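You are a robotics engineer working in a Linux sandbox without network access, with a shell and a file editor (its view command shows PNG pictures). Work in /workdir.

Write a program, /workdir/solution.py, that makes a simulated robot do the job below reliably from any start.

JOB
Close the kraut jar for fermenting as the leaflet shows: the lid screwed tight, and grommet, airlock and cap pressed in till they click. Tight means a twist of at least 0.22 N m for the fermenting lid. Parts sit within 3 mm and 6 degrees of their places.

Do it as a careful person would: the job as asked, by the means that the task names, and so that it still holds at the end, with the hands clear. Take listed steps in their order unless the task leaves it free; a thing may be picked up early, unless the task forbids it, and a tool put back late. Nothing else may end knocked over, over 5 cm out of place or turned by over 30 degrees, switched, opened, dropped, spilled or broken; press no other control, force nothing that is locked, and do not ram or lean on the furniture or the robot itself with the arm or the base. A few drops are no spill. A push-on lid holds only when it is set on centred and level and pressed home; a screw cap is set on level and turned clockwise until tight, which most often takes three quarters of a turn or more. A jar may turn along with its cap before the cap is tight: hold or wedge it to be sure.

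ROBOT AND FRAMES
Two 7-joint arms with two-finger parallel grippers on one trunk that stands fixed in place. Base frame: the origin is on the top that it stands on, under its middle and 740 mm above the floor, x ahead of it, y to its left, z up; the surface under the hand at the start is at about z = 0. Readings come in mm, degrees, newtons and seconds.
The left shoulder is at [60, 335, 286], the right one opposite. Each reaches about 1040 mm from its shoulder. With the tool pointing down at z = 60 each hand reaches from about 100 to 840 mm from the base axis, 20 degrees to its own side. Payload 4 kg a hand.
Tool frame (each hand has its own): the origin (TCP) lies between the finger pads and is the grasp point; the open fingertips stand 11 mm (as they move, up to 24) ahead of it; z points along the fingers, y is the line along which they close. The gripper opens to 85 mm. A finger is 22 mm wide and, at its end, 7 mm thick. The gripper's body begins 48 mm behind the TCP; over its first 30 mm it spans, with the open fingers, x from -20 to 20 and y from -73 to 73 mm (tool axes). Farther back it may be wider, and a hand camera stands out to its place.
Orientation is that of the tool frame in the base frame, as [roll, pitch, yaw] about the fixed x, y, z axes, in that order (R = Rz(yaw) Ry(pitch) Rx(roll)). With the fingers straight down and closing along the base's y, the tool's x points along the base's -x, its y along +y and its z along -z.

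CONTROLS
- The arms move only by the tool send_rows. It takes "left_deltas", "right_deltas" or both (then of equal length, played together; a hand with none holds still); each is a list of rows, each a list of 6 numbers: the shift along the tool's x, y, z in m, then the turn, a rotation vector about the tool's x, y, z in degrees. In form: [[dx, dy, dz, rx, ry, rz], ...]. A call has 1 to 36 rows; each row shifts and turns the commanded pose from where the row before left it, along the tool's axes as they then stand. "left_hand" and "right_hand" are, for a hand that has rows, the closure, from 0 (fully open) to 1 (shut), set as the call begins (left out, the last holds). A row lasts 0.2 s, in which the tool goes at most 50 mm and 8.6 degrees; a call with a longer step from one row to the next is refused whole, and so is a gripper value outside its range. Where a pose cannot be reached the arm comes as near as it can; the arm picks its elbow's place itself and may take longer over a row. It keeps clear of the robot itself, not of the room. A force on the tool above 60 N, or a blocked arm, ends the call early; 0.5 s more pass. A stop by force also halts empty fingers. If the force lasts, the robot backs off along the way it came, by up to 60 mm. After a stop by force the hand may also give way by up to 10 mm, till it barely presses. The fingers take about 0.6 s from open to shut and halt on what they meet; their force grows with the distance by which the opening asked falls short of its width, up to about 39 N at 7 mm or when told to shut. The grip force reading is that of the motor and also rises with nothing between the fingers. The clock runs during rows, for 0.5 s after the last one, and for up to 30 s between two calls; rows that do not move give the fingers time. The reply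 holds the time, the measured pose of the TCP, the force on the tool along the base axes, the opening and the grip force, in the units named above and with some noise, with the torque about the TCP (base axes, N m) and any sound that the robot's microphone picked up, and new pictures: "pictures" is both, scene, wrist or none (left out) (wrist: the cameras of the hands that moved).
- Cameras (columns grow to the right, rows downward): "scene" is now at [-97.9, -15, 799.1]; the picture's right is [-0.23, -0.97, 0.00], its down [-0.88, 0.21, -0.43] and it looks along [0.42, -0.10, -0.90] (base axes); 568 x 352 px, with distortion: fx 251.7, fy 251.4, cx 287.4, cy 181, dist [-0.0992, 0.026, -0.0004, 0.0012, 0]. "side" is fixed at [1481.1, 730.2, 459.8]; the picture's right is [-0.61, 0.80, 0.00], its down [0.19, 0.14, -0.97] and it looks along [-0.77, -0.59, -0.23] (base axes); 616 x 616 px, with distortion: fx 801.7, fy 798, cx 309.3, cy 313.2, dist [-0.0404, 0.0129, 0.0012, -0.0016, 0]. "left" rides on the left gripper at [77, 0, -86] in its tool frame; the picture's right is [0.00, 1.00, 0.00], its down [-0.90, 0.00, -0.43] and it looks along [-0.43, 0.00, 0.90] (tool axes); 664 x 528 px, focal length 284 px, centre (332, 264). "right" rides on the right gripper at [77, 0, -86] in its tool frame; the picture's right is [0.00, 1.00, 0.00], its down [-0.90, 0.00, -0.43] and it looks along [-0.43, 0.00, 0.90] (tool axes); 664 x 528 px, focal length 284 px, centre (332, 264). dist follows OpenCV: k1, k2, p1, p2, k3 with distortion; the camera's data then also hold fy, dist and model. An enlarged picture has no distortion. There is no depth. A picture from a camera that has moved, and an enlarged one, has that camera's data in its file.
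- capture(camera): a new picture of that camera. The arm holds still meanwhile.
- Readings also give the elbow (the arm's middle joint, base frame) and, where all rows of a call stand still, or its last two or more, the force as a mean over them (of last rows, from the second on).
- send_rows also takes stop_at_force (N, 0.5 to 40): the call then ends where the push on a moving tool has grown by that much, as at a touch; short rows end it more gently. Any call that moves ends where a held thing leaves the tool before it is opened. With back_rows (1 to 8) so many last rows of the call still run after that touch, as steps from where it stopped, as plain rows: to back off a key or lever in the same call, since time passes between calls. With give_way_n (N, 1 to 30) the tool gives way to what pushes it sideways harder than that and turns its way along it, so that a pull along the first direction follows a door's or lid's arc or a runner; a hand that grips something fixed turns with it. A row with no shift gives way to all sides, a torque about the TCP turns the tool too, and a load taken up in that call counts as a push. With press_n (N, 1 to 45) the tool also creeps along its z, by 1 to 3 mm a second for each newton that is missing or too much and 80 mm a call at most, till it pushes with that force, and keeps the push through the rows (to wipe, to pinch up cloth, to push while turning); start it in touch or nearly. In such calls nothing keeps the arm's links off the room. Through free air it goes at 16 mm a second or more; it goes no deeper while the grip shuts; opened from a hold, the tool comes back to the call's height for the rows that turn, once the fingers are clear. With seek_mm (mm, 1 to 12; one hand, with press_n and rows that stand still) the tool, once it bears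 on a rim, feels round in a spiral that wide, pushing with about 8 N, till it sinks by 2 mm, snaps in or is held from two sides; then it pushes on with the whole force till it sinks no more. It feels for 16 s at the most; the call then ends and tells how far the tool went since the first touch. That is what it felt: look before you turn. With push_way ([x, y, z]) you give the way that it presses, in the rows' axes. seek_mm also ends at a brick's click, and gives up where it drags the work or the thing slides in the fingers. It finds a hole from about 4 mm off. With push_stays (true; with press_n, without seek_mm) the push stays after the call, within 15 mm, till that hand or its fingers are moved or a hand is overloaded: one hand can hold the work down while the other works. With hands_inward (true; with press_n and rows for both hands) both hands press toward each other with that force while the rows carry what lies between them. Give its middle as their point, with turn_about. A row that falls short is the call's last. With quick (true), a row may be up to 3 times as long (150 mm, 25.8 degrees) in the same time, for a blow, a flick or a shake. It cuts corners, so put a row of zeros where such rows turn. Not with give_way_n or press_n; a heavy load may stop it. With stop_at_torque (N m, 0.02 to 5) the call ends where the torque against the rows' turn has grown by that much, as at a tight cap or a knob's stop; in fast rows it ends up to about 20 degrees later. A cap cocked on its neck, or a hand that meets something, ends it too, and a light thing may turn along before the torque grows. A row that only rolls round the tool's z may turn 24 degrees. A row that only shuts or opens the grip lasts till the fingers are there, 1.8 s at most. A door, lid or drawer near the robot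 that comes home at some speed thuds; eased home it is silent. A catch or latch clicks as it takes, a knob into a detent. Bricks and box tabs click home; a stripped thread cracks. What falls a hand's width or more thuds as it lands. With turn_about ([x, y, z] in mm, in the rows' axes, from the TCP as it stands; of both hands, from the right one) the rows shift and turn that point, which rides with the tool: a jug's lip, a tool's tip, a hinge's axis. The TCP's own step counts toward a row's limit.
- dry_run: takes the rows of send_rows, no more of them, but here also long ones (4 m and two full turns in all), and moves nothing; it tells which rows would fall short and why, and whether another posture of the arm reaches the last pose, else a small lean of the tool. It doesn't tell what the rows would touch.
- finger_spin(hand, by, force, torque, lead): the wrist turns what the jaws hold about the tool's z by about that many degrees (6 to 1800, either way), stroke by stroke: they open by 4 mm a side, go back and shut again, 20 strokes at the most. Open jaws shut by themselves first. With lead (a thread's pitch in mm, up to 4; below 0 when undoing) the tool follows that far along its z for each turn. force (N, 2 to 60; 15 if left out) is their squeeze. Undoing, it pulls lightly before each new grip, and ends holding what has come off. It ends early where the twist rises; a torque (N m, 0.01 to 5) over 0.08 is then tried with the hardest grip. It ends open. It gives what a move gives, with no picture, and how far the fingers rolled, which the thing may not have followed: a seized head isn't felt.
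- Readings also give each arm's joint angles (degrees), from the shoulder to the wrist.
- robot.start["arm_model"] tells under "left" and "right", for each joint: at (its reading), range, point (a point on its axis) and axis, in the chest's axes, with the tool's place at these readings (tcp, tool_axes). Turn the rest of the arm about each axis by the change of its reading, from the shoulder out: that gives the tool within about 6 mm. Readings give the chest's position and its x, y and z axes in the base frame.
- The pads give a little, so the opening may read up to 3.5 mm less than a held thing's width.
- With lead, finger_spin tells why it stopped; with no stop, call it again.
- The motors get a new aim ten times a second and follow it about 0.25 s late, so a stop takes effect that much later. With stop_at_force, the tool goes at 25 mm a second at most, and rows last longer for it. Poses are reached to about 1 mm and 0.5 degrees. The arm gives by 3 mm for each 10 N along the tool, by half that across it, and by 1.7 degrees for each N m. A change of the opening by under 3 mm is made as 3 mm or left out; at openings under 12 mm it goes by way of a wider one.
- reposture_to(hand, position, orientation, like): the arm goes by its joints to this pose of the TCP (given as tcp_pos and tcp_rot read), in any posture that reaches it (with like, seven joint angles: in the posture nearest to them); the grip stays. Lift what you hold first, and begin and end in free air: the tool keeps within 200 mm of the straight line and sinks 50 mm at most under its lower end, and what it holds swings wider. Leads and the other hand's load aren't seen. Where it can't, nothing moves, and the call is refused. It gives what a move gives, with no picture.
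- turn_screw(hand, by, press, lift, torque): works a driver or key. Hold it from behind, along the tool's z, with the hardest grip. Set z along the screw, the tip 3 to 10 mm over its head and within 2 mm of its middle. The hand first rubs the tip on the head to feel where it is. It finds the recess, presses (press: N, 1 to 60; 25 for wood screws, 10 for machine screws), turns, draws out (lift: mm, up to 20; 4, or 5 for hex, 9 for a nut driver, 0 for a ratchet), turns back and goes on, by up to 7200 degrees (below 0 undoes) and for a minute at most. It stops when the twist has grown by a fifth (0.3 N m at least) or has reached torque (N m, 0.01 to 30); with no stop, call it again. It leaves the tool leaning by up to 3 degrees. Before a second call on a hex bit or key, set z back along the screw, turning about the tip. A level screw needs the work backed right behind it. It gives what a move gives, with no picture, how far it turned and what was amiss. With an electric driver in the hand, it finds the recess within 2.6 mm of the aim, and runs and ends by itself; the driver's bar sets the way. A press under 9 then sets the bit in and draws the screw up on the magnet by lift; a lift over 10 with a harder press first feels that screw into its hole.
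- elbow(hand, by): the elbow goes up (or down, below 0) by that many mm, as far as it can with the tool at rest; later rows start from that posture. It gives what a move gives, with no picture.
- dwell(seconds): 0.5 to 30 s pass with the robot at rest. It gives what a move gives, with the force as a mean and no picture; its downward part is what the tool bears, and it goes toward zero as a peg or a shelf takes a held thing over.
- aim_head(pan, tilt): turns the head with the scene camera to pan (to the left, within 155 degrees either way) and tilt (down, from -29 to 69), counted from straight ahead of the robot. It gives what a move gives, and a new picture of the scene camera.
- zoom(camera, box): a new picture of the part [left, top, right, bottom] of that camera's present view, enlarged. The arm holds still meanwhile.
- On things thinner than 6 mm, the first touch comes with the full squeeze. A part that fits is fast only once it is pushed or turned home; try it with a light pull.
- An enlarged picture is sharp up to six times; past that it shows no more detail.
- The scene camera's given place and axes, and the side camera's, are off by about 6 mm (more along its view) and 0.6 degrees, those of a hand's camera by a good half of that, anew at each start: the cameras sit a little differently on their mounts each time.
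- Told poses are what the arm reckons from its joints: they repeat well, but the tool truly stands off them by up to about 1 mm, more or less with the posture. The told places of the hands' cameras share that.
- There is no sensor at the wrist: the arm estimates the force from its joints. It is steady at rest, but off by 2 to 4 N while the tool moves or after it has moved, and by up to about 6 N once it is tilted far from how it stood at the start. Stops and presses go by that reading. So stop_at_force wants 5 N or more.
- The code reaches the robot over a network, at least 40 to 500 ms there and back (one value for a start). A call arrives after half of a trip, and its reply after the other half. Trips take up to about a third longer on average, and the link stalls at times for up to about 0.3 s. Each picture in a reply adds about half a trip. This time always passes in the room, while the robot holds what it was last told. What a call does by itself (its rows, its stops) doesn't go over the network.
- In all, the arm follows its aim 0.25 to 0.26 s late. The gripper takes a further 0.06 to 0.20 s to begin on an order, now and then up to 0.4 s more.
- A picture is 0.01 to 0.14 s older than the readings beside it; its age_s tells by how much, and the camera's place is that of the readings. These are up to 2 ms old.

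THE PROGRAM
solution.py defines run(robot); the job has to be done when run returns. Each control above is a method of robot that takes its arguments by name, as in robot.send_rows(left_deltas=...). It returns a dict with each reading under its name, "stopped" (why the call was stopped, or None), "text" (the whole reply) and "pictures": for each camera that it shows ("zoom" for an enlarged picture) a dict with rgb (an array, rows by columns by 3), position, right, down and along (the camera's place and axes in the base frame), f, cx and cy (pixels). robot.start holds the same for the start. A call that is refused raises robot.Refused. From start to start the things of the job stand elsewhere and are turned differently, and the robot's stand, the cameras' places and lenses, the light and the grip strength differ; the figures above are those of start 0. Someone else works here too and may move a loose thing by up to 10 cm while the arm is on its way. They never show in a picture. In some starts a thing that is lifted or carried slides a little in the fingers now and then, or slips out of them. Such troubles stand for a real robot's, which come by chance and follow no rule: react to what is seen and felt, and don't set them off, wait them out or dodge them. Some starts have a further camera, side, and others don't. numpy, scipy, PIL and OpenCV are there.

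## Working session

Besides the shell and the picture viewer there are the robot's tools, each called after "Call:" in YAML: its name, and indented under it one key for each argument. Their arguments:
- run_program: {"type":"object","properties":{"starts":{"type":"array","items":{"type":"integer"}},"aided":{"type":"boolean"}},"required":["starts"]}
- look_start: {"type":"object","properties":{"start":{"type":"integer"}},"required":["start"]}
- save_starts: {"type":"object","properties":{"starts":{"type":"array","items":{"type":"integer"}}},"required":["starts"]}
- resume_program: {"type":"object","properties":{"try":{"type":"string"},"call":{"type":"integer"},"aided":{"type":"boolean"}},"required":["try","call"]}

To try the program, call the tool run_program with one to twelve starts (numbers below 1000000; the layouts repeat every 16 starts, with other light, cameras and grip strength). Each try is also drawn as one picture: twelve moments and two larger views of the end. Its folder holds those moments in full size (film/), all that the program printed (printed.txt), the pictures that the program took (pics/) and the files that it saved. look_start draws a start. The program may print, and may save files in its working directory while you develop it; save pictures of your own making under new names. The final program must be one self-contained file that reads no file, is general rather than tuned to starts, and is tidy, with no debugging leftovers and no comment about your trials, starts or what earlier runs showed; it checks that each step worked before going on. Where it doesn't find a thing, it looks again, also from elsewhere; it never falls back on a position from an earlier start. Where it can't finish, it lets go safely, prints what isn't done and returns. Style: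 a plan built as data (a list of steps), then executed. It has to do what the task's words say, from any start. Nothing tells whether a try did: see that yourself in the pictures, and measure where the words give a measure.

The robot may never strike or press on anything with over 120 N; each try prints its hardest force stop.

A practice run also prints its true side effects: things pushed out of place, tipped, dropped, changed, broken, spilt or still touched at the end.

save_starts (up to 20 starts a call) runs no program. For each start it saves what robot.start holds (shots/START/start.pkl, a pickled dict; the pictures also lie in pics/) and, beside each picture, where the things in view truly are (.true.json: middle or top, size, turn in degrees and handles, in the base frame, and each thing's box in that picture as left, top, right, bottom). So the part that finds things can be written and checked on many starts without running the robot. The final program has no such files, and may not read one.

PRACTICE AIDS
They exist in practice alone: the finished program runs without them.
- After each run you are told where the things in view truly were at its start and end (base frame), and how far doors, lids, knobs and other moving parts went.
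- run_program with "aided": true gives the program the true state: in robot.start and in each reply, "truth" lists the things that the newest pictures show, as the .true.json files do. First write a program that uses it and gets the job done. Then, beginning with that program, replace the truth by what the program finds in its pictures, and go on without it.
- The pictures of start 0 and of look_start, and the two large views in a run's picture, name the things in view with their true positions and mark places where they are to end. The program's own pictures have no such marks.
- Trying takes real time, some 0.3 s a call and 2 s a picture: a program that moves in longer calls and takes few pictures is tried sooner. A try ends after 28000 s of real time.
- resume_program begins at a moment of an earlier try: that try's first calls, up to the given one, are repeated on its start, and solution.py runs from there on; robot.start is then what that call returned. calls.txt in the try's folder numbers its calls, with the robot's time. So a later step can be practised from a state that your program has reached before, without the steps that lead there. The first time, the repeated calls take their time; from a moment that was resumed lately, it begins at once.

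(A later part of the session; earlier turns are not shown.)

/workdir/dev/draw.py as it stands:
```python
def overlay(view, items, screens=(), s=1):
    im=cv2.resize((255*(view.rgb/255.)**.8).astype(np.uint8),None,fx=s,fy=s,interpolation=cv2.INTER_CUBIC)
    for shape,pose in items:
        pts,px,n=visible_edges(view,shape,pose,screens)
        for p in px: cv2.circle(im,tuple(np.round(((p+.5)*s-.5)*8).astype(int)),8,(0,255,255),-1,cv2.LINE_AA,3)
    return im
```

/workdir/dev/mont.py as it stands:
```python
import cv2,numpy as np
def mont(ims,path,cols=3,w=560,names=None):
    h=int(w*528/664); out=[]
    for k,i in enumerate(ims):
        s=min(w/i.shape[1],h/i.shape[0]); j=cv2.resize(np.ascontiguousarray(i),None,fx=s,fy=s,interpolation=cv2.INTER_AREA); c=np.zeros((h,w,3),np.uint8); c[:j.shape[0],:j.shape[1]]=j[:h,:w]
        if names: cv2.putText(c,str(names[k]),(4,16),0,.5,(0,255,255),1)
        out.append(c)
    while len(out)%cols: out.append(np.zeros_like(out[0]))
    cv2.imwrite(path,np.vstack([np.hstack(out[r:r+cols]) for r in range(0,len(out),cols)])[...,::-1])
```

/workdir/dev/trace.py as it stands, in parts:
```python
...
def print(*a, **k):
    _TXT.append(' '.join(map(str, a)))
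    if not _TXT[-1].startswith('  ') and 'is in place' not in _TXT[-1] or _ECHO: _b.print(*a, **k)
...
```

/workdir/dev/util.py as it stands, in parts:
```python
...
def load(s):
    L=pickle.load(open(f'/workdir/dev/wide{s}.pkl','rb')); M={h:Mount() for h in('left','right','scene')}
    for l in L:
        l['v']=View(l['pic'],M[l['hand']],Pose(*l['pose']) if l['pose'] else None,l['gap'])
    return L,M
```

```bash
cd /workdir; grep -n "" runs/037_start98/trace.txt | sed -n '/grommet is in place/,$p' | cut -c1-200 | head -120
```

```text
90:the grommet is in place
91:  #275 t621 plan cup right cost 14 lean 0 open 56 [-3. 51. -0. 63. -0. 66. 37.]
92:  #278 t627 measure right cup 0.65 [ 706.4 -340.2   19. ] tilt 90.0 change [-5.  -5.8  0. ]
93:  #278 t627 plan cup right cost 15 lean 0 open 56 [ 17.  57.  47.  65. -40.  73.  61.]
94:  #281 t632 measure right cup 0.64 [ 706.4 -339.8   19. ] tilt 90.0 change [-0.   0.4  0. ]
95:  #284 t639 grip cup 38.8 43.2 [ 667.5 -365.7   30.5] [46.7 -0.1 11.3]
96:  #291 t652 in hand cup 0.61 slid [ 1.4 -1.  -0.3] tipped [-0.  -0.6 -1.2] gap 38.5
97:  #293 t654 measure right grommet 0.81 [ 404.5 -110.6  149.7] tilt 1.0 change [ 1.3 -2.2  0.4]
98:  #296 t656 in hand cup 0.61 slid [ 0.2 -0.3 -0.1] tipped [-0.1  0.1 -0. ] gap 38.5
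99:  #307 t680 inspect cup 0.53 [ 402.7 -108.9  140.5] tilt 0.2 from jar [-0.7 -0.4]
100:     #312 send_rows press 9 [400.8, -109.9, 233.4] F [-2.0, 0.3, 8.3] gap 25.5   
101:     #313 send_rows press 13 [400.7, -110.0, 233.3] F [-2.5, -0.1, 13.1] gap 25.5   
102:     #314 send_rows press 17 [400.7, -110.1, 233.2] F [-1.6, 0.7, 17.8] gap 25.5   
103:     #315 send_rows press 21 [400.7, -110.2, 233.1] F [-2.6, 0.1, 21.8] gap 25.9   
104:     #316 send_rows press 25 [400.7, -110.1, 233.2] F [-1.3, 0.5, 26.2] gap 23.4   
105:     #317 send_rows press 29 [400.7, -110.1, 233.2] F [-2.4, -0.2, 30.2] gap 23.4   
106:     #318 send_rows press 33 [400.6, -110.2, 233.2] F [-2.1, 1.1, 34.9] gap 23.4   
107:     #319 send_rows press 37 [400.6, -110.2, 233.1] F [-3.0, 0.4, 38.9] gap 23.4   
108:     #320 send_rows press 41 [400.5, -110.2, 233.1] F [-2.2, -0.2, 42.4] gap 23.4   
109:     #321 send_rows press 45 [400.5, -110.2, 233.1] F [-3.1, 0.9, 46.2] gap 23.4   
110:     #322 send_rows press 27.0 [400.7, -110.1, 233.2] F [-1.9, 0.8, 28.4] gap 23.4   
111:     #323 send_rows press 6 [400.9, -110.2, 233.6] F [0.9, 2.3, 5.4] gap 22.0   
112:     #324 send_rows [402.3, -109.2, 288.3] F [-0.5, 0.6, -1.2] gap 24.8   stopped in row 2 (right hand): the held thing left the tool; the commanded pose is now the
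113:  #330 t722 inspect cup 0.59 [ 402.7 -108.8  140.2] tilt 0.1 from jar [-0.7 -0.3]
114:     #335 send_rows press 9 [400.8, -110.4, 233.4] F [-0.6, -2.1, 10.3] gap 25.5   
115:     #336 send_rows press 13 [400.8, -110.5, 233.3] F [-1.1, -1.0, 14.1] gap 25.5   
116:     #337 send_rows press 17 [400.7, -110.4, 233.3] F [-0.2, -1.3, 17.5] gap 25.9   
117:     #338 send_rows press 21 [400.5, -110.0, 233.4] F [-1.2, -1.0, 22.4] gap 23.1   
118:     #339 send_rows press 25 [400.4, -110.0, 233.3] F [-0.6, -1.8, 26.5] gap 23.1   
119:     #340 send_rows press 29 [400.4, -110.0, 233.3] F [-1.5, -2.5, 30.4] gap 23.1   
120:     #341 send_rows press 33 [400.4, -110.1, 233.3] F [-0.8, -1.1, 35.2] gap 23.1   
121:     #342 send_rows press 37 [400.4, -110.1, 233.2] F [-1.8, -1.4, 39.2] gap 23.1   
122:     #343 send_rows press 41 [400.3, -110.1, 233.2] F [-1.0, -2.0, 42.7] gap 23.1   
123:     #344 send_rows press 45 [400.3, -110.2, 233.2] F [-2.2, -1.2, 48.4] gap 23.1   
124:     #345 send_rows press 27.0 [400.5, -110.0, 233.3] F [-0.6, -1.2, 28.0] gap 23.1   
125:     #346 send_rows press 6 [400.7, -110.0, 233.7] F [-0.5, 0.2, 6.5] gap 22.4   
126:     #347 send_rows [402.4, -109.4, 282.9] F [0.9, -0.6, -0.3] gap 24.8   stopped in row 2 (right hand): the held thing left the tool; the commanded pose is now the
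127:  #353 t766 inspect cup 0.59 [ 402.9 -108.8  140.1] tilt 0.1 from jar [-0.5 -0.3]
128:     #358 send_rows press 9 [400.9, -109.7, 233.3] F [0.8, 2.9, 10.5] gap 25.2   
129:     #359 send_rows press 13 [400.9, -109.7, 233.2] F [0.5, 2.7, 12.6] gap 25.2   
130:     #360 send_rows press 17 [400.8, -109.7, 233.1] F [1.5, 2.6, 16.1] gap 25.2   
131:     #361 send_rows press 21 [400.9, -110.0, 233.0] F [0.4, 3.0, 21.4] gap 25.5   
132:     #362 send_rows press 25 [400.8, -110.0, 233.0] F [1.0, 2.6, 25.0] gap 25.5   
133:     #363 send_rows press 29 [400.8, -109.9, 232.9] F [-0.6, 1.5, 31.0] gap 25.9   
134:     #364 send_rows press 33 [400.8, -110.0, 233.0] F [-0.7, -0.2, 34.6] gap 24.5   
135:     #365 send_rows press 37 [400.8, -110.1, 233.0] F [-1.6, 0.8, 38.1] gap 24.5   
136:     #366 send_rows press 41 [400.7, -110.1, 233.0] F [-0.8, 0.2, 41.6] gap 24.5   
137:     #367 send_rows press 45 [400.7, -110.1, 232.9] F [-2.1, -0.6, 47.5] gap 24.5   
138:     #368 send_rows press 27.0 [401.0, -110.2, 233.1] F [-0.3, 1.1, 26.8] gap 23.4   
139:     #369 send_rows press 6 [401.3, -110.2, 233.5] F [-0.5, 1.2, 6.5] gap 22.0   
140:     #370 send_rows [402.5, -108.3, 288.7] F [0.4, -0.1, -1.9] gap 24.8   stopped in row 2 (right hand): the held thing left the tool; the commanded pose is now the
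141:  #376 t808 inspect cup 0.59 [ 402.7 -108.7  140.1] tilt 0.0 from jar [-0.7 -0.3]
142:     #381 send_rows press 9 [400.7, -109.9, 233.5] F [-0.6, 1.5, 10.2] gap 24.8   
143:     #382 send_rows press 13 [400.7, -109.9, 233.4] F [-0.9, 1.3, 12.5] gap 24.8   
144:     #383 send_rows press 17 [400.6, -109.9, 233.3] F [-0.4, 0.6, 17.7] gap 24.8   
145:     #384 send_rows press 21 [400.7, -110.1, 233.3] F [-1.1, 1.3, 21.3] gap 25.2   
146:     #385 send_rows press 25 [400.6, -110.1, 233.2] F [-0.6, 1.0, 24.9] gap 25.2   
147:     #386 send_rows press 29 [400.5, -110.0, 233.1] F [-2.0, 0.0, 30.8] gap 25.5   
148:     #387 send_rows press 33 [400.5, -110.2, 233.1] F [-1.1, 0.6, 34.1] gap 25.5   
149:     #388 send_rows press 37 [400.4, -110.1, 233.0] F [-1.1, 0.3, 39.7] gap 25.9   
150:     #389 send_rows press 41 [400.3, -110.1, 233.2] F [-1.0, -0.1, 41.4] gap 24.5   
151:     #390 send_rows press 45 [400.3, -110.1, 233.1] F [-2.3, -0.9, 47.5] gap 24.5   
152:     #391 send_rows press 27.0 [400.6, -110.1, 233.3] F [-0.7, 0.4, 26.8] gap 24.1   
153:     #392 send_rows press 6 [400.7, -110.1, 233.7] F [1.2, 0.2, 6.1] gap 22.4   
154:     #393 send_rows [401.8, -109.2, 284.0] F [0.0, 0.2, -2.0] gap 25.2   stopped in row 2 (right hand): the held thing left the tool; the commanded pose is now the
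155:  #399 t852 inspect cup 0.59 [ 402.8 -108.7  140.4] tilt 0.1 from jar [-0.6 -0.2]
156:the cup does not go home
157:not done: cup, bell, cap
```

```bash
cd /workdir; sed -n '/offsets/,/lid is in place/p' runs/037_start104/trace.txt | cut -c1-190; echo; sed -n '/offsets/,/lid is in place/p' runs/037_start115/trace.txt | cut -c1-190
```

```text
  #44 t125 offsets [('right', array([ 0.2, -0.9,  0. ]), array([ 3.5,  0.8,  4. ,  0. , -0.4,  0.3])), ('left', array([-0.2,  0.9,  0. ]), array([ 2.7, -3. ,  0.4, -0.2,  0.2, -0.3]))]
  #44 t125 plan plate right cost 16 lean 0 open 30 [43. 42. -0. 79. -0. 59. 62.]
  #48 t162 measure right plate 0.85 [462.7  44.9   0. ] tilt 0.0 change [-0.3  0.5  0. ]
  #51 t169 grip plate 11.6 49.8 [462.5  45.1  43. ] [-0.1 -0.  43. ]
  #56 t177 in hand plate 0.85 slid [-0.5  0.2  0.4] tipped [ 0.   0.1 -0. ] gap 11.6
  #59 t179 in hand plate 0.84 slid [-0.2 -0.1 -0.3] tipped [ 0. -0.  0.] gap 11.6
     #61 send_rows [387.9, -60.6, 128.1] F [-0.7, -0.1, 1.0] gap 11.6   stopped in row 30 (right hand): the force on the tool changed by as much as was asked; the
  #68 t199 inspect plate 0.84 [387.4 -60.9  84.8] tilt 0.3 from jar [-0.1  0. ]
the plate is in place
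  #68 t199 plan weight right cost 16 lean 0 open 60 [ 32.  40.  -0.  84.   0.  56. -32.]
  #72 t209 measure right weight 0.95 [511.5 -50.1   0. ] tilt 0.0 change [0.3 2.4 0. ]
  #75 t216 grip weight 41.6 49.4 [511.  -50.2  36.5] [ 0.6  0.  36.5]
  #79 t221 in hand weight 0.99 slid [-0.8  0.1  0.6] tipped [0.4 0.2 0. ] gap 41.6
  #81 t223 measure right plate 0.94 [387.6 -62.   84.6] tilt 0.2 change [ 0.1 -1.1 -0.2]
  #84 t225 in hand weight 0.97 slid [-0.3  0.3 -0.5] tipped [-0.4 -0.4 -0. ] gap 41.6
  #93 t240 inspect weight 0.95 [388.2 -61.9  88.1] tilt 0.1 from jar [ 0.6 -0.9]
the weight is in place
  #98 t248 inspect plate 0.79 [387.7 -61.3  84.4] tilt 0.2 from jar [ 0.2 -0.4]
the plate is in place
  #98 t248 plan seal left cost 2 lean 0 open 29 [24. 54. -0. 56. -0. 70.  6.]
  #103 t258 measure left seal 0.88 [655.  103.7   0. ] tilt 0.0 change [-2.1  4.7  0. ]
  #106 t264 grip seal 10.8 49.7 [637.3  73.2  27.6] [ -0.  -35.6  27.7]
  #110 t269 in hand seal 0.88 slid [-1.4  0.   1.2] tipped [ 0.1 -0.1 -0.6] gap 10.8
  #113 t271 in hand seal 0.86 slid [ 0.  -0.   0.2] tipped [-0.1  0.   0. ] gap 10.8
     #115 send_rows [356.8, -78.2, 158.5] F [0.5, 0.7, 0.6] gap 10.8   stopped in row 8 (left hand): the force on the tool changed by as much as was asked; the c
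  #122 t285 inspect seal 0.76 [386.7 -59.4 130.3] tilt 0.8 from jar [-0.5 -0.3]
     #126 send_rows [387.2, -59.6, 158.7] F [-0.3, 1.6, 1.0] gap 67.2   stopped in row 9 (left hand): the force on the tool changed by as much as was asked; the c
     #127 send_rows press 9 [387.2, -59.4, 158.3] F [0.3, 0.6, 9.0] gap 67.6   
     #128 send_rows press 18 [386.5, -59.6, 154.2] F [0.9, 0.7, 18.3] gap 68.5   
     #129 send_rows press 27 [386.9, -59.1, 154.0] F [0.0, 2.1, 28.4] gap 68.7   
     #130 send_rows press 16.2 [386.9, -59.2, 154.5] F [0.3, 0.6, 17.3] gap 67.6   
     #131 send_rows press 6 [386.7, -59.4, 154.9] F [1.4, -0.6, 5.9] gap 66.8   
     #132 send_rows [385.8, -58.4, 194.4] F [-0.3, 0.1, 1.3] gap 66.4   stopped in row 2 (left hand): the held thing left the tool; the commanded pose is now the 
  #138 t315 inspect seal 0.81 [386.8 -59.5 125.1] tilt 0.6 from jar [-0.4 -0.4]
the seal is in place
  #143 t322 inspect plate 0.80 [387.2 -59.4  84.2] tilt 0.1 from jar [ 0.1 -0.3]
the plate is in place
  #143 t322 plan lid right cost 12 lean 0 open 64 [ 15.  66.  -0.  27.   0.  87. -15.]
  #148 t332 measure right lid 0.89 [ 737.8 -148.3    0. ] tilt 0.0 change [1.8 5.  0. ]
  #151 t339 grip lid 45.6 50.4 [ 737.6 -148.1   44.4] [ 0.1  0.2 44.4]
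  #156 t346 in hand lid 0.88 slid [0.1 0.2 0.7] tipped [0.2 0.  0. ] gap 45.6
  #158 t348 measure right seal 0.87 [387.8 -62.5 125.3] tilt 0.6 change [ 0.7 -1.2  0.2]
  #161 t350 in hand lid 0.89 slid [-0.2 -0.2 -0.2] tipped [-0. -0. -0.] gap 45.6
     #163 send_rows [387.3, -61.6, 173.0] F [-0.8, -0.2, 2.6] gap 45.6   stopped in row 10 (right hand): the force on the tool changed by as much as was asked; the
  #170 t364 inspect lid 0.88 [387.4 -61.4 127.4] tilt 0.1 from jar [-0.1 -0.4]
     #174 finger_spin [388.2, -61.1, 168.2] F [-0.5, -1.0, 0.9] gap 68.7  542.0 the twist at the wrist rose to the torque asked for
  #181 t431 inspect lid 0.88 [387.4 -61.4 121.6] tilt 0.2 from jar [-0.2 -0.5]
the lid is in place

  #43 t121 offsets [('right', array([0.7, 0.2, 0. ]), array([ 4.1, -2. , -0.7, -0. , -1.4,  2.4])), ('left', array([-0.7, -0.2,  0. ]), array([ -1.7,  -2.6, -11.5,  -0.1,  -0.2,   0.6]))]
  #43 t121 plan plate right cost 3 lean 0 open 30 [ 68.  30.  -0. 103.  -0.  47.   7.]
  #47 t162 measure right plate 0.81 [223.9  74.7   0. ] tilt 0.0 change [-1.9 -1.8  0. ]
  #50 t167 grip plate 11.8 43.0 [224.2  74.8  43.1] [-0.1 -0.  43.1]
  #54 t172 in hand plate 0.78 slid [-0.2  0.1  0.8] tipped [ 0.1 -0.  -0. ] gap 11.8
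  #57 t174 in hand plate 0.79 slid [-0.1  0.1 -0.6] tipped [ 0.1  0.4 -0. ] gap 11.8
     #59 send_rows [334.1, -35.9, 128.1] F [1.4, 1.2, 1.1] gap 11.8   stopped in row 30 (right hand): the force on the tool changed by as much as was asked; the
  #66 t193 inspect plate 0.85 [334.2 -35.7  84.6] tilt 0.1 from jar [0.6 0.5]
the plate is in place
  #66 t193 plan weight left cost 3 lean 0 open 60 [82. 35.  0. 95. -0. 50. -7.]
  #71 t204 measure left weight 0.51 [ 131.9 -153.     0. ] tilt 0.0 change [ 5.  -7.5  0. ]
  #71 t204 plan weight left cost 1 lean 0 open 60 [ 81.  35.   0.  94.  -0.  51. -21.]
  #74 t208 measure left weight 0.82 [ 131.8 -156.7    0. ] tilt 0.0 change [-0.1 -3.7  0. ]
  #77 t214 grip weight 42.5 42.3 [ 132.1 -156.7   36.8] [-0.3  0.1 36.8]
  #81 t219 in hand weight 0.96 slid [-0.8  0.7  1.8] tipped [-0.2 -0.  -0. ] gap 42.5
  #83 t220 measure left plate 0.88 [332.  -35.6  83.7] tilt 0.4 change [-0.8  0.5 -0.9]
  #86 t223 in hand weight 0.96 slid [-0.1 -0.1 -0.4] tipped [-0.1 -0.   0. ] gap 42.5
  #95 t237 inspect weight 0.84 [334.2 -35.9  87.1] tilt 0.1 from jar [2.  0.7]
the weight is in place
  #100 t244 inspect plate 0.85 [333.4 -35.5  83.3] tilt 0.2 from jar [1.2 1.1]
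  #111 t262 inspect plate 0.82 [331.9 -37.   83.6] tilt 0.1 from jar [-0.3 -0.4]
the plate is in place
  #111 t262 plan seal left cost 2 lean 0 open 29 [ 34.  32.   0. 103.  -0.  45. -49.]
  #115 t268 measure left seal 0.91 [410.3 118.    0. ] tilt 0.0 change [-8.2  5.   0. ]
  #115 t268 plan seal left cost 1 lean 0 open 29 [ 34.  31.  -0. 105.  -0.  44. -49.]
  #118 t271 measure left seal 0.81 [410.5 118.1   0. ] tilt 0.0 change [0.2 0.1 0. ]
  #121 t278 grip seal 10.7 43.1 [419.8  83.9  28.2] [ -0.1 -35.6  28.1]
  #125 t283 in hand seal 0.83 slid [-0.6 -0.2  1.6] tipped [ 0.2 -0.8 -0.1] gap 10.7
  #128 t285 in hand seal 0.83 slid [-0.2  0.5  0.1] tipped [-0.1  0.2 -0.1] gap 10.7
     #130 send_rows [308.2, -62.4, 158.7] F [-1.8, 1.7, 0.9] gap 10.7   stopped in row 9 (left hand): the force on the tool changed by as much as was asked; the c
  #137 t299 inspect seal 0.84 [332.7 -36.9 129.5] tilt 0.1 from jar [ 0.5 -0.3]
     #141 send_rows [333.2, -37.5, 158.7] F [-2.4, -0.2, 2.4] gap 67.3   stopped in row 9 (left hand): the force on the tool changed by as much as was asked; the c
     #142 send_rows press 9 [333.1, -37.4, 158.4] F [-1.3, -0.4, 8.8] gap 68.1   
     #143 send_rows press 18 [332.7, -37.1, 154.2] F [-1.2, 0.1, 18.2] gap 69.2   
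     #144 send_rows press 27 [332.6, -37.0, 153.8] F [-0.9, 1.3, 28.6] gap 69.9   
     #145 send_rows press 16.2 [332.8, -37.0, 154.4] F [-0.5, 0.1, 17.0] gap 68.5   
     #146 send_rows press 6 [332.8, -37.0, 154.7] F [0.3, -1.8, 6.3] gap 67.3   
     #147 send_rows [331.6, -35.4, 195.5] F [-1.5, -0.3, -0.8] gap 67.0   stopped in row 2 (left hand): the held thing left the tool; the commanded pose is now the 
  #153 t326 inspect seal 0.76 [332.3 -36.8 124.9] tilt 0.6 from jar [ 0.2 -0.2]
the seal is in place
  #158 t333 inspect plate 0.82 [331.9 -37.1  83.7] tilt 0.1 from jar [-0.3 -0.5]
the plate is in place
  #158 t333 plan lid right cost 25 lean 15 open 64 [ 80.  37.  -0.  92.   8.  38. -26.]
  #164 t345 measure right lid 0.82 [191.4 248.    0. ] tilt 0.0 change [-4.6 -1.2  0. ]
  #167 t352 grip lid 45.5 42.5 [190.9 246.8  46.8] [-10.8  -0.1  45.6]
  #170 t355 in hand lid 0.82 slid [-1.  -0.4  1. ] tipped [ 1.1 -0.   0.2] gap 45.5
  #172 t357 measure right seal 0.83 [334.  -39.2 124.8] tilt 0.6 change [ 0.3 -2.8 -0. ]
  #175 t359 in hand lid 0.87 slid [0.2 0.3 0. ] tipped [-0.2  0.3 -0.2] gap 45.5
     #177 send_rows [332.6, -37.2, 175.3] F [-0.7, 2.8, -2.1] gap 45.5   stopped in row 10 (right hand): the force on the tool changed by as much as was asked; the
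  #184 t373 inspect lid 0.76 [334.2 -37.4 126.7] tilt 0.3 from jar [ 0.6 -1.1]
     #188 finger_spin [334.4, -37.0, 166.2] F [1.3, 1.3, -1.3] gap 68.1  542.0 the twist at the wrist rose to the torque asked for
  #195 t439 inspect lid 0.82 [333.3 -37.  121. ] tilt 0.3 from jar [-0.2 -0.7]
the lid is in place
```

```bash
cd /workdir/dev; cat p4_find.py; cat p3_view.py; cat pics.py replay.py
```

```text
# ----------------------------------------------------------------------------- finding things

@dataclass
class Sighting:
    view: View
    pose: Pose
    score: float


def share_in_view(view, shape, pose, screens=()):
    outline = shape.outline(pose.local(view.camera.p))[0]
    return len(visible_edges(view, shape, pose, screens)[0]) / max(len(outline), 1)


def match(view, thing, pose, screens=()):
    """From 0 to 1: how well the picture shows the thing at that pose, by its edges and its colour."""
    if share_in_view(view, thing.shape, pose, screens) < 0.4:
        return 0.0
    support = edge_support(view, thing.shape, pose, screens)
    skin = pose.carry(thing.shape.skin)
    pixels = view.project(skin[in_sight(view, skin, [(thing.shape, pose), *screens])]).round().astype(int)
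    share = view.coloured(thing.colour)[pixels[:, 1], pixels[:, 0]].sum() / max(len(pixels), 1)
    return support * float(np.interp(share, (0.05, 0.4), (0.85 if thing.dark_hole else 0.0, 1.0)))


def on_table(places):
    distances = np.hypot(places[..., 0], places[..., 1])
    return (distances > 62) & (distances < 1150) & (places[..., 0] > -150)


def blobs(view, mask, z, least, most):
    """The patches of a mask that would cover between least and most mm^2 at the height z: (place, patch)."""
    count, labels, stats, centres = cv2.connectedComponentsWithStats(mask.astype(np.uint8))
    places = view.on_level(centres, z)
    depths = view.camera.local(places)[:, 2]
    areas = stats[:, 4] * (depths / view.f) ** 2 * depths / np.linalg.norm(places - view.camera.p, axis=1)
    good = (areas > least) & (areas < most) & (stats[:, 4] > 5) & on_table(places) & view.shows(places)
    return [(places[i], labels == i) for i in sorted(np.flatnonzero(good[1:]) + 1, key=lambda i: -areas[i])]


def likely_places(view, thing, ignore):
    """Where patches of the thing's colour, or dark spots like its hole, lie in a picture."""
    shape = thing.shape
    plan = np.pi * shape.radius ** 2
    mask = cv2.morphologyEx((view.coloured(thing.colour) & ~ignore).astype(np.uint8), cv2.MORPH_OPEN, np.ones((2, 2)))
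    found = blobs(view, mask, shape.height / 2, 0.12 * plan, 2 * plan + 4 * shape.radius * shape.height)[:6]
    if thing.dark_hole:
        value = view.hsv[..., 2]
        size = int(28 * view.scale(view.on_level(view.size / 2, 0))) | 1
        dark = value < 0.72 * cv2.morphologyEx(value, cv2.MORPH_CLOSE, np.ones((size + 4, size + 4)))
        for place, _ in blobs(view, dark & ~ignore, shape.height, 30, 260):
            around = np.median(view.sample(view.project(place + ring(14, 0)[0])[None], view.hsv)[0], 0)
            if 10 < around[0] < 36 and around[2] > 0.55:
                found.append((place, None))
    return found


def first_guesses(view, thing, place, patch, tilt):
    """The resting poses at a place that are worth fitting."""
    shape = thing.shape
    if isinstance(shape, Prism):
        return [shape.resting(place, 0, yaw) for yaw in (0, 22, 45, 68)]
    if tilt % 180 == 0:
        return [shape.resting(place, tilt)]
    if patch is None:
        return []
    rated = []
    for yaw in range(0, 360, 18):
        pose = shape.resting(place, tilt, yaw)
        cover = cv2.moments(view.cover(shape, pose).astype(np.uint8))
        if cover["m00"]:
            pose = pose.shifted(place - view.on_level(vec(cover["m10"], cover["m01"]) / cover["m00"], place[2]))
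            cover = view.cover(shape, pose)
            rated.append((np.count_nonzero(cover & patch) / np.count_nonzero(cover | patch), yaw, pose))
    rated.sort(key=lambda entry: -entry[0])
    opposite = [entry for entry in rated if abs(wrap(entry[1] - rated[0][1])) > 120]
    return [pose for overlap, _, pose in rated[:1] + opposite[:1] if overlap > 0.35]


def settle(views, shape, pose, reach, screens=()):
    """Fit a resting thing: it may shift over its support and turn about the upright."""
    turns = isinstance(shape, Prism) or abs(pose.z[2]) < 0.99
    pose = slide_to_edges(views, shape, pose, LEVEL, reach, screens)
    return fit_pose(views, shape, pose, (3, 3, 0, 0, 0, 10 if turns else 0), (3, 2, 1.2, 0.7, 0.4), screens)


def sightings(view, thing, tilts, ignore, near=None, within=np.inf):
    """All places in one picture where the thing seems to rest, the best first."""
    found = []
    for place, patch in likely_places(view, thing, ignore):
        if near is not None and np.hypot(*(place - near)[:2]) > within:
            continue
        for tilt in tilts:
            for guess in first_guesses(view, thing, place, patch, tilt):
                if share_in_view(view, thing.shape, guess) > 0.6:
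                    pose = settle([view], thing.shape, guess, 5 if patch is None else 6 + thing.shape.radius / 4)
                    found.append(Sighting(view, pose, match(view, thing, pose)))
    return sorted((s for s in found if s.score > 0.5), key=lambda s: -s.score)


def agreed(found, shape):
    """Of sightings from several pictures, those of the one place that has the most support: one per picture."""
    middles = np.array([s.pose.carry(shape.middle) for s in found]).reshape(-1, 3)
    groups = []
    for middle in middles:
        close = [s for s, other in zip(found, middles) if np.linalg.norm(other - middle) < 22]
        groups.append(list({id(s.view): s for s in sorted(close, key=lambda s: s.score)}.values()))
    return max(groups, key=lambda group: sum((s.score - 0.45) ** 2 for s in group), default=[])


def best_fit(thing, group):
    """The resting pose that suits all pictures of a group of sightings best, and how well."""
    views, guesses = list(dict.fromkeys(s.view for s in group)), []
    for s in sorted(group, key=lambda s: -s.score):
        if all(angle_between(s.pose.z, guess.z) > 25 for guess in guesses):
            guesses.append(s.pose)
    fits = [settle(views, thing.shape, guess, 6) for guess in guesses]
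    return max(((np.mean([match(view, thing, pose) for view in views]), pose) for pose in fits), key=lambda fit: fit[0])


def fit_raised(views, shape, pose, screens, play=3.0, reach=5.0):
    """Fit a part on the jar, where it may also stand high or lean."""
    pose = slide_to_edges(views, shape, pose, LEVEL, reach, screens)
    return fit_pose(views, shape, pose, (2, 2, play, 1.5 * play, 1.5 * play, 0), (play,) + FINE, screens)


def fit_in_hand(view, part, held):
    """A held part's pose in the tool frame, and how well it matches. Between the pads it may have slid or tipped,
    and rubber is squashed."""
    tool, shape, soft = view.tool, part.shape, part.grip.squashes > 0

    def squashed(extra=0.0):
        return tool @ Pose(R=np.diag([1, min(1, view.gap / part.grip.width - 0.02) + extra if soft else 1, 1]))

    def moved(start, x):
        return start.nudged(x[:6], start.local(vec(0, 0, 12)))

    fits = []
    for tip, reach in [(0, 0)] + [(tip, 16) for tip in (0, 6, -6, 14, -14, 25, -25, 40, -40)]:
        start = moved(held, vec(0, 0, 0, 0, tip, 0))
        if reach:
            shift = slide_to_edges([view], shape, squashed() @ start, tool.R.T[::2], reach).p - (squashed() @ start).p
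            start = start.shifted(shift @ tool.R)
        (pose,), x = fit_edges([(view, shape)], lambda x: [squashed(x[6]) @ moved(start, x)], (2, 0.5, 2, 2, 5, 2, 0.02), FINE)
        fits.append((match(view, part, pose) - 0.002 * (abs(tip) + reach), moved(start, x)))
        if fits[-1][0] > 0.78:
            break
    return max(fits, key=lambda fit: fit[0])


def jar_place(views):
    """The middle of the largest patch of kraut, or None."""
    places = []
    for view in views:
        mask = cv2.morphologyEx(view.coloured(JAR.colour).astype(np.uint8), cv2.MORPH_OPEN, np.ones((3, 3)))
        patches = blobs(view, mask, 65, 2500, 22000)
        if patches:
            places.append(min(patches, key=lambda found: np.median(view.hsv[found[1], 0]))[0])
    return np.median(places, 0) * [1, 1, 0] if places else None


def fit_jar(views, place):
    """The jar's pose from several pictures at once, as its glass shows too many edges for one."""
    shape = JAR.shape
    guesses = [slide_to_edges(views, shape, shape.resting(place, 0, yaw), LEVEL, 16) for yaw in range(0, 90, 10)]
    pose = max(guesses, key=lambda guess: sum(edge_votes(v, shape, guess, np.zeros((1, 3)), 1.2, ()) for v in views))
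    return fit_pose(views, shape, pose, (2, 2, 0, 0, 0, 5), (1.5, 1.2, 0.8, 0.6, 0.4, 0.4))


def find_leaflet(views, jar):
    """The leaflet's pose, or None: a white board that faces the jar, with bare table round its foot."""
    board = LEAFLET.shape
    inner = vec(board.radius, board.depth, board.height) * [(x, h, h) for x in np.linspace(-0.92, 0.92, 7)
                                                           for h in (0.06, 0.3, 0.6, 0.9)]
    outer = np.array([(x, -18, 0) for x in np.linspace(-200, 200, 7)] + [(x, y, 0) for x in (-230, 230) for y in (0, 25)])
    whites = [cv2.blur(view.coloured(WHITE).astype(np.float32), (7, 7)) for view in views]

    def best(grid):
        along = np.c_[np.cos(np.radians(grid[:, 2])), np.sin(np.radians(grid[:, 2])), 0 * grid[:, 2]]
        axes = np.stack([along, np.cross(UP, along), np.tile(UP, (len(grid), 1))], 1)
        means = []
        for probes in (inner, outer):
            points = probes @ axes + (grid * [1, 1, 0])[:, None]
            total, weight = 0.0, 0.0
            for view, white in zip(views, whites):
                pixels = view.project(points)
                seen = ((pixels > 0) & (pixels < view.size * [1, 1 if view.tool is None else 0.6])).all(-1)
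                total, weight = total + view.sample(pixels, white) * seen, weight + seen
            means.append(((total + 0.15) / (weight + 0.3)).mean(1))
        scores = means[0] - means[1]
        return grid[scores.argmax()], scores.max()

    coarse = np.mgrid[-100:1000:20, -700:700:20, -50:51:10].reshape(3, -1).T.astype(float)
    away = coarse[:, :2] - jar[:2]
    coarse[:, 2] += np.degrees(np.arctan2(away[:, 1], away[:, 0])) - 90
    coarse = coarse[np.abs(np.linalg.norm(away, axis=1) - 370) < 230]
    rough = max((best(part) for part in np.array_split(coarse, 8)), key=lambda found: found[1])[0]
    (x, y, yaw), score = best(rough + np.mgrid[-30:31:5, -30:31:5, -10:11:2].reshape(3, -1).T)
    if score < 0.4:
        return None
    return fit_pose(views, board, Pose((x, y, 0), turn(UP * yaw)), (15, 15, 0, 0, 0, 3), (14, 10, 7, 5))


def calibrate(mount, groups):
    """Set a hand camera's mount so that its sightings of each standing thing meet in one place."""
    marks = []
    for index, (shape, group) in enumerate(groups):
        for s in group:
            if s.view.mount is mount and share_in_view(s.view, shape, s.pose) > 0.9:
                middle = fit_pose([s.view], shape, s.pose, (3, 3, 5, 0, 0, 0), (1.5, 1, 0.6, 0.4)).carry(shape.middle)
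                seen = s.view.camera.local(middle)
                marks.append((index, s.view, s.pose.carry(shape.middle), seen[:2] / seen[2]))
    starts = {index: middle for index, _, middle, _ in marks}

    def misses(x):
        mount.error = x[:6]
        moves = x[6:].reshape(-1, 2)
        seen = [(view.camera.local(starts[index] + vec(*moves[index], 0)), ray) for index, view, _, ray in marks]
        return np.r_[np.ravel([at[:2] - ray * at[2] for at, ray in seen]), x[:3] / 20, x[3:6] / 2, x[6:] / 100]

    mount.error = least_squares(misses, np.zeros(6 + 2 * len(groups)), loss="soft_l1", f_scale=0.3).x[:6]
    return len(marks)
# ----------------------------------------------------------------------------- pictures

TABLE_RGB = vec(165, 135, 100)


class Mount:
    """How a camera truly sits, against the place that is told for it, and how it renders the table."""

    def __init__(self):
        self.error = np.zeros(6)
        self.table_rgb = None

    def correct(self, told):
        return told @ Pose(self.error[:3], turn(self.error[3:]))


class View:
    """One picture, free of distortion, with its camera and the fingers that stand in its way."""

    def __init__(self, picture, mount, tool=None, gap=None):
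        self.f, self.centre = picture["f"], vec(picture["cx"], picture["cy"])
        self.rgb = np.ascontiguousarray(picture["rgb"])
        if picture.get("dist") is not None:
            lens = np.array([[self.f, 0, self.centre[0]], [0, picture.get("fy", self.f), self.centre[1]], [0, 0, 1]])
            plain = lens.copy()
            plain[1, 1] = self.f
            self.rgb = cv2.undistort(self.rgb, lens, np.array(picture["dist"], float), None, plain)
        u, _, vt = np.linalg.svd(np.c_[picture["right"], picture["down"], picture["along"]])
        self.told = Pose(picture["position"], u @ vt)
        self.mount, self.tool, self.gap = mount, tool, gap
        self.size = np.array(self.rgb.shape[1::-1])
        self.smooth = cv2.GaussianBlur(np.sqrt(self.rgb.astype(np.float32) / 255), (0, 0), 0.8)
        self.table_rgb = mount.table_rgb = self.table_colour()

    def table_colour(self):
        """The table's colour just ahead of the robot; a narrow view keeps what its camera saw last."""
        places = np.mgrid[100:700:12, -200:200:12, 0:1].reshape(3, -1).T
        places = places[self.shows(places)]
        last = self.mount.table_rgb
        if len(places) < 60 or (last is not None and self.f > self.size[0]):
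            return TABLE_RGB if last is None else last
        colours = self.sample(self.project(places)[None], self.rgb)[0] + 1.0
        if last is not None:
            ratios = np.log(colours / last)
            colours = colours[(np.ptp(ratios, axis=1) < 0.2) & (np.abs(ratios[:, 1]) < 0.5)]
        return np.median(colours, 0) if len(colours) >= 40 else last

    @cached_property
    def hsv(self):
        """Hue (-60 to 300), saturation and brightness, balanced so that the table has brightness 1."""
        balanced = self.smooth ** 2 * (255 * TABLE_RGB / self.table_rgb / TABLE_RGB[0]).astype(np.float32)
        hsv = cv2.cvtColor(balanced, cv2.COLOR_RGB2HSV)
        hsv[..., 0] = (hsv[..., 0] + 60) % 360 - 60
        return hsv

    def coloured(self, colour):
        low, high = np.array(colour, float).T
        return cv2.inRange(self.hsv, low, high) > 0

    @property
    def camera(self):
        return self.mount.correct(self.told)

    def project(self, points, camera=None):
        local = (camera or self.camera).local(points)
        return local[..., :2] / np.maximum(local[..., 2:], 1.0) * self.f + self.centre - 0.5

    def on_level(self, pixels, z):
        """Where the rays through these pixels meet the height z."""
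        camera, pixels = self.camera, np.asarray(pixels, float)
        rays = np.concatenate([(pixels + 0.5 - self.centre) / self.f, np.ones(pixels.shape[:-1] + (1,))], -1)
        rays = rays @ camera.R.T
        return camera.p + rays * (z - camera.p[2]) / np.minimum(rays[..., 2:], -1e-3)

    def scale(self, point):
        """Pixels per mm at a point."""
        return self.f / max(self.camera.local(point)[2], 1.0)

    def shows(self, points, border=2):
        pixels = self.project(points)
        inside = ((pixels > border) & (pixels < self.size - 1 - border)).all(-1)
        if self.tool is None:
            return inside
        return inside & ~behind_fingers(self.tool.local(points), self.tool.local(self.camera.p), self.gap)

    def sample(self, pixels, image=None):
        pixels = np.asarray(pixels, np.float32)
        flat = pixels.reshape(-1, pixels.shape[-2], 2)
        image = self.smooth if image is None else image
        values = cv2.remap(image, flat[..., 0], flat[..., 1], cv2.INTER_LINEAR, borderMode=cv2.BORDER_REPLICATE)
        return values.reshape(pixels.shape[:-1] + image.shape[2:])

    def cover(self, shape, pose):
        """The mask of the pixels that a thing covers."""
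        mask = np.zeros(self.rgb.shape[:2], np.uint8)
        camera = pose.inverse() @ self.camera
        faces = shape.faces
        for face in self.project(faces, camera) if isinstance(faces, np.ndarray) else [self.project(f, camera) for f in faces]:
            cv2.fillConvexPoly(mask, np.round(np.clip(face, -4000, 4000) * 8).astype(np.int32), 1, shift=3)
        return mask > 0


def tip_reach(gap):
    """How far the fingertips stand ahead of the TCP at an opening."""
    return np.sqrt(57.5 ** 2 - (gap / 2 - 5) ** 2) - 32.6


def finger_boxes(gap):
    """Pad, backing, knuckle, links and body of both fingers as (low, high) corners in the tool frame."""
    y, tip = gap / 2, tip_reach(gap)
    one = np.array([[(-11, y, tip - 38), (11, y + 7, tip)],
                    [(-7.5, y + 7, tip - 43), (7.5, y + 14, tip - 6)],
                    [(-14, y - 1, tip - 56), (14, y + 31, tip - 38)],
                    [(-20, min(y, 0.6 * y + 4), -60), (20, 61 + 0.28 * y, tip - 56)],
                    [(-20, 0, -100), (20, 61 + 0.28 * y, -56)]])
    other = one.copy()
    other[:, :, 1] = -one[:, ::-1, 1]
    return np.concatenate([one, other])


def behind_fingers(points, eye, gap):
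    """Which points (tool frame) the gripper hides from its own camera."""
    boxes = finger_boxes(gap) + vec(-0.8, 0.8)[:, None]
    way = (points - eye)[..., None, None, :] + 1e-9
    crossings = (boxes - eye) / way
    enter, leave = crossings.min(-2).max(-1), crossings.max(-2).min(-1)
    return ((enter < leave) & (enter < 1) & (leave > 0)).any(-1)


# ----------------------------------------------------------------------------- fitting shapes to edges

EDGE_FLOOR = 0.006


def in_sight(view, points, screens):
    """Which points are in the picture and not behind the fingers or one of the screens: (shape, pose) pairs."""
    seen = view.shows(points)
    for shape, pose in screens:
        seen &= ~shape.hides(pose.local(points), pose.local(view.camera.p))
    return seen


def visible_edges(view, shape, pose, screens=()):
    """A thing's edge points in view: in its own frame, in the picture, and their normals there."""
    points, tangents = shape.outline(pose.local(view.camera.p))
    placed = pose.carry(points)
    seen = in_sight(view, placed, screens)
    pixels = view.project(placed[seen])
    along = view.project(pose.carry(points + 0.1 * tangents)[seen]) - pixels
    along /= np.linalg.norm(along, axis=1, keepdims=True) + 1e-12
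    return points[seen], pixels, along[:, ::-1] * [1, -1]


def edge_profiles(view, pixels, normals, reach):
    """How sharply the colour changes at whole-pixel steps along each normal."""
    steps = np.arange(-reach - 1, reach + 2)
    across = pixels[:, None] + normals[:, None] * steps[:, None]
    along = normals[:, None, ::-1] * [1, -1]
    colours = sum(view.sample(across + along * side) for side in (-1.5, 0, 1.5)) / 3
    change = (colours[:, 2:] - colours[:, :-2]) / 2
    grey = change.mean(-1, keepdims=True)
    return np.sqrt(grey[..., 0] ** 2 + 3 * ((change - grey) ** 2).sum(-1))


def nearest_edges(view, pixels, normals, reach):
    """For each point, the offset along its normal to the likeliest edge, and how clear that edge is."""
    reach = int(np.ceil(reach)) + 1
    strength = edge_profiles(view, pixels, normals, reach)
    before, middle, after = strength[:, :-2], strength[:, 1:-1], strength[:, 2:]
    steps = np.arange(1 - reach, reach)
    clear = np.where((middle > before) & (middle >= after), middle ** 2 / (middle ** 2 + EDGE_FLOOR ** 2), 0)
    best = (clear * np.sqrt(middle) * np.exp(-(steps / reach) ** 2 * 2)).argmax(1)
    rows = np.arange(len(pixels))
    a, b, c = before[rows, best], middle[rows, best], after[rows, best]
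    return steps[best] + np.clip((a - c) / (2 * np.minimum(a - 2 * b + c, -1e-9)), -0.5, 0.5), clear[rows, best]


def fit_edges(sights, place, spread, reaches, screens=()):
    """Least squares on edges; gives the poses and the unknowns. sights: (view, shape) pairs; place(x) gives the
    shapes' poses; spread: how far each unknown is expected from zero; reaches: search widths in mm, round by round."""
    spread = np.array(spread, float)
    x = np.zeros(len(spread))
    for reach in reaches:
        found = []
        for (view, shape), pose in zip(sights, place(x)):
            points, pixels, normals = visible_edges(view, shape, pose, screens)
            width = max(2.0, reach * view.scale(pose.carry(shape.middle)))
            offsets, clear = nearest_edges(view, pixels, normals, width) if len(points) else (np.zeros(0),) * 2
            found.append((points, normals, pixels + normals * offsets[:, None], clear, np.full(len(points), width)))

        def misses(values):
            return np.concatenate([((view.project(pose.carry(f[0])) - f[2]) * f[1]).sum(1)
                                   for (view, _), pose, f in zip(sights, place(values), found)])

        clear, width = (np.concatenate([f[i] for f in found]) for i in (3, 4))
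        miss = misses(x)
        slopes = np.array([(misses(x + 0.01 * axis) - miss) / 0.01 for axis in np.eye(len(x))]).T
        step = np.zeros(len(x))
        for softness in (1.0, 0.6, 0.4, 0.3):
            weights = clear / (1 + ((miss + slopes @ step) / (softness * width)) ** 2) ** 2 / (0.5 * width) ** 2
            step = -np.linalg.solve(slopes.T @ (slopes * weights[:, None]) + np.diag(spread ** -2),
                                    slopes.T @ (weights * miss) + x / spread ** 2)
        x = x + step
    return place(x), x


def edge_support(view, shape, pose, screens=()):
    """The share of a thing's visible edges that the picture bears out."""
    points, pixels, normals = visible_edges(view, shape, pose, screens)
    if len(points) < 20:
        return 0.0
    width = max(1.2, 0.4 * view.scale(pose.carry(shape.middle)))
    offsets, clear = nearest_edges(view, pixels, normals, 2 * width)
    return float(np.mean(clear * (np.abs(offsets) < width)))


def edge_votes(view, shape, pose, shifts, spacing, screens):
    """How much edge the outline meets under each of these shifts."""
    points, _, normals = visible_edges(view, shape, pose, screens)
    if len(points) < 20:
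        return np.zeros(len(shifts))
    every = 1 + len(points) // 250
    points, normals = points[::every], normals[::every]
    width = max(1.0, spacing * view.scale(pose.carry(shape.middle)))
    soft = view.smooth if width < 1.3 else cv2.GaussianBlur(view.smooth, (0, 0), 0.6 * width)
    moved = view.project(pose.carry(points) + shifts[:, None])
    change = (view.sample(moved + normals * width, soft) - view.sample(moved - normals * width, soft)) / 2
    grey = change.mean(-1, keepdims=True)
    strength = np.sqrt(grey[..., 0] ** 2 + 3 * ((change - grey) ** 2).sum(-1))
    return (strength / (strength + 4 * EDGE_FLOOR)).mean(1)


def slide_to_edges(views, shape, pose, ways, reach, screens=()):
    """The pose, shifted along two directions by up to reach mm, whose outline meets the most edges."""
    scale = max(view.scale(pose.carry(shape.middle)) for view in views)
    ticks = np.linspace(-reach, reach, int(np.clip(reach * scale, 5, 14)) * 2 + 1)
    shifts = np.stack(np.meshgrid(ticks, ticks), -1).reshape(-1, 2) @ np.array(ways)
    votes = sum(edge_votes(view, shape, pose, shifts, ticks[1] - ticks[0], screens) for view in views)
    return pose.shifted(shifts[votes.argmax()]) if votes.any() else pose


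LEVEL = (vec(1, 0, 0), vec(0, 1, 0))
FINE = (2.5, 1.5, 1.0, 0.6, 0.4, 0.4)


def fit_pose(views, shape, pose, spread, reaches=FINE, screens=()):
    """Refine a pose; spread gives the play in x, y, z (mm) and about them (degrees), 0 where it is fixed."""
    free = np.flatnonzero(spread)

    def place(x):
        step = np.zeros(6)
        step[free] = x
        return [pose.nudged(step, shape.middle)] * len(views)

    return fit_edges([(view, shape) for view in views], place, np.array(spread)[free], reaches, screens)[0][0]
import glob,cv2,sys
sys.path.insert(0,'/workdir/dev')
from mont import mont
d=glob.glob('/workdir/runs/%s*'%sys.argv[1])[0]
f=[x for n in sys.argv[2:] for x in sorted(glob.glob(d+'/pics/%03d_*.png'%int(n)))]
mont([cv2.imread(x)[...,::-1] for x in f],'/tmp/m.png',2 if len(f) in(2,4) else 3,480,[x.split('/')[-1] for x in f])
"""replay.py RUN [last_call] : rerun the run's own solution.py on its recorded replies; saves measurement records to /tmp/meas_RUN.pkl-like overlays"""
import sys,pickle,glob,cv2,numpy as np
run_dir=glob.glob('/workdir/runs/%s*'%sys.argv[1])[0]
src=open(run_dir+'/solution.py').read()
exec(src); exec(open('/workdir/dev/draw.py').read()); exec(open('/workdir/dev/mont.py').read())
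LOG=pickle.load(open(run_dir+'/rec.pkl','rb')); LAST=int(sys.argv[2]) if len(sys.argv)>2 else len(LOG); FIRST=int(sys.argv[3]) if len(sys.argv)>3 else 0
FILES=[f for f in sorted(glob.glob(run_dir+'/pics/*.png'),key=lambda f:int(f.split('/')[-1].split('_')[0])) if '/000_' not in f]
def unpack(r,first=False):
    return dict(r,pictures={k:dict(p,rgb=cv2.imread(run_dir+'/pics/000_%s.png'%k if first else FILES.pop(0))[...,::-1].copy()) for k,p in r['pictures'].items()})
class End(BaseException): pass
class Fake:
    replay=True
    class Refused(Exception): pass
    def __init__(s): s.start=unpack(LOG[0][2],True); s.i=0
    def __getattr__(s,name):
        def f(**k):
            s.i+=1
            if s.i>=min(LAST+1,len(LOG)): raise End
            n,_,r=LOG[s.i]
            if n!=name: print('DIVERGED',s.i,n,name); raise End
            if isinstance(r,str): raise s.Refused(r)
            return unpack(r)
        return f
F=Fake(); SHOTS={}; _match=match
def match(view,thing,pose,screens=()):
    r=_match(view,thing,pose,screens)
    if view.f>400 and F.i>=FIRST: SHOTS[id(view)]=(F.i,view,thing,pose,screens,r)
    return r
try: run(F)
except End: pass
S=list(SHOTS.values())
for k in range(0,len(S),12):
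    mont([overlay(v,[(t.shape,p)],sc) for i,v,t,p,sc,r in S[k:k+12]],'/tmp/r%d.png'%(k//12),4,480,['#%d %s %.2f sup %.2f'%(i,t.name,r,edge_support(v,t.shape,p,sc)) for i,v,t,p,sc,r in S[k:k+12]])
print(len(S),'overlays')
```

```bash
cd /workdir; grep -n "stock" runs/037_start98/trace.txt; ls runs/037_start98/pics | grep png | tr '\n' ' '
```

```text
1:  #44 t129 stock jar [ 403.2 -107.7   42.5] 47
2:  #44 t129 stock leaflet [376.8 241.9 132.5] -44
3:  #44 t129 stock lid [158.9 166.9  19. ] 0
4:  #44 t129 stock seal [386.2 101.8   5.8] 0
5:  #44 t129 stock cap [512.2  -9.7   6.5] 0
6:  #44 t129 stock bell [359.5 -14.1  16. ] 0
7:  #44 t129 stock plate [152.1  -6.7  20. ] 0
8:  #44 t129 stock cup [ 682.2 -353.2   19. ] -146
9:  #44 t129 stock grommet [611.7 -87.4  10. ] 0
10:  #44 t129 stock block [ 552.7 -182.4   12. ] 46
11:  #44 t129 stock weight [ 256.4 -216.1   13. ] 0
000_left.png 000_right.png 000_scene.png 000_side.png 005_right.png 009_left.png 010_scene.png 013_right.png 016_right.png 019_right.png 022_right.png 028_left.png 032_left.png 035_left.png 037_left.png 038_zoom.png 041_left.png 042_zoom.png 045_left.png 046_zoom.png 051_right.png 052_zoom.png 055_right.png 056_zoom.png 059_right.png 060_zoom.png 067_zoom.png 076_zoom.png 080_left.png 082_left.png 085_left.png 087_zoom.png 089_zoom.png 092_zoom.png 100_zoom.png 109_zoom.png 112_zoom.png 120_zoom.png 122_zoom.png 128_zoom.png 137_zoom.png 139_zoom.png 142_zoom.png 150_zoom.png 152_zoom.png 155_zoom.png 157_zoom.png 162_zoom.png 169_zoom.png 173_zoom.png 180_zoom.png 183_zoom.png 198_zoom.png 200_zoom.png 214_zoom.png 216_zoom.png 219_zoom.png 222_zoom.png 228_zoom.png 231_zoom.png 240_zoom.png 242_zoom.png 245_zoom.png 252_zoom.png 255_zoom.png 265_zoom.png 267_zoom.png 270_zoom.png 276_zoom.png 279_zoom.png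 282_zoom.png 285_zoom.png 294_zoom.png 296_zoom.png 312_zoom.png 314_zoom.png 317_zoom.png 321_zoom.png 331_zoom.png 333_zoom.png 336_zoom.png 346_zoom.png 348_zoom.png 370_zoom.png 372_zoom.png 394_zoom.png 396_zoom.png 418_zoom.png 420_zoom.png 442_zoom.png 444_zoom.png 
```

```bash
cd /workdir; time python3 dev/replay.py 037_start98 310 270 2>&1 | tail -12 | cut -c1-160; cat shots/2/pics/000_scene.true.json | python3 -c "import json,sys; [print(t) for t in json.load(sys.stdin) if 'cup' in str(t)]"
```

```text
the grommet is in place
  #275 t621 plan cup right cost 14 lean 0 open 56 [-3. 51. -0. 63. -0. 66. 37.]
  #278 t627 measure right cup 0.65 [ 706.4 -340.2   19. ] tilt 90.0 change [-5.  -5.8  0. ]
  #278 t627 plan cup right cost 15 lean 0 open 56 [ 17.  57.  47.  65. -40.  73.  61.]
  #281 t632 measure right cup 0.64 [ 706.4 -339.8   19. ] tilt 90.0 change [-0.   0.4  0. ]
  #284 t639 grip cup 38.8 43.2 [ 667.5 -365.7   30.5] [46.7 -0.1 11.3]
  #291 t652 in hand cup 0.61 slid [ 1.4 -1.  -0.3] tipped [-0.  -0.6 -1.2] gap 38.5
  #293 t654 measure right grommet 0.81 [ 404.5 -110.6  149.7] tilt 1.0 change [ 1.3 -2.2  0.4]
  #296 t656 in hand cup 0.61 slid [ 0.2 -0.3 -0.1] tipped [-0.1  0.1 -0. ] gap 38.5
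  #307 t680 inspect cup 0.53 [ 402.7 -108.9  140.5] tilt 0.2 from jar [-0.7 -0.4]
calls 311 robot t 690.0 cpu 56 heard [(267, 'snap')]
9 overlays
real	0m56.971s
user	0m56.587s
sys	0m0.936s
```

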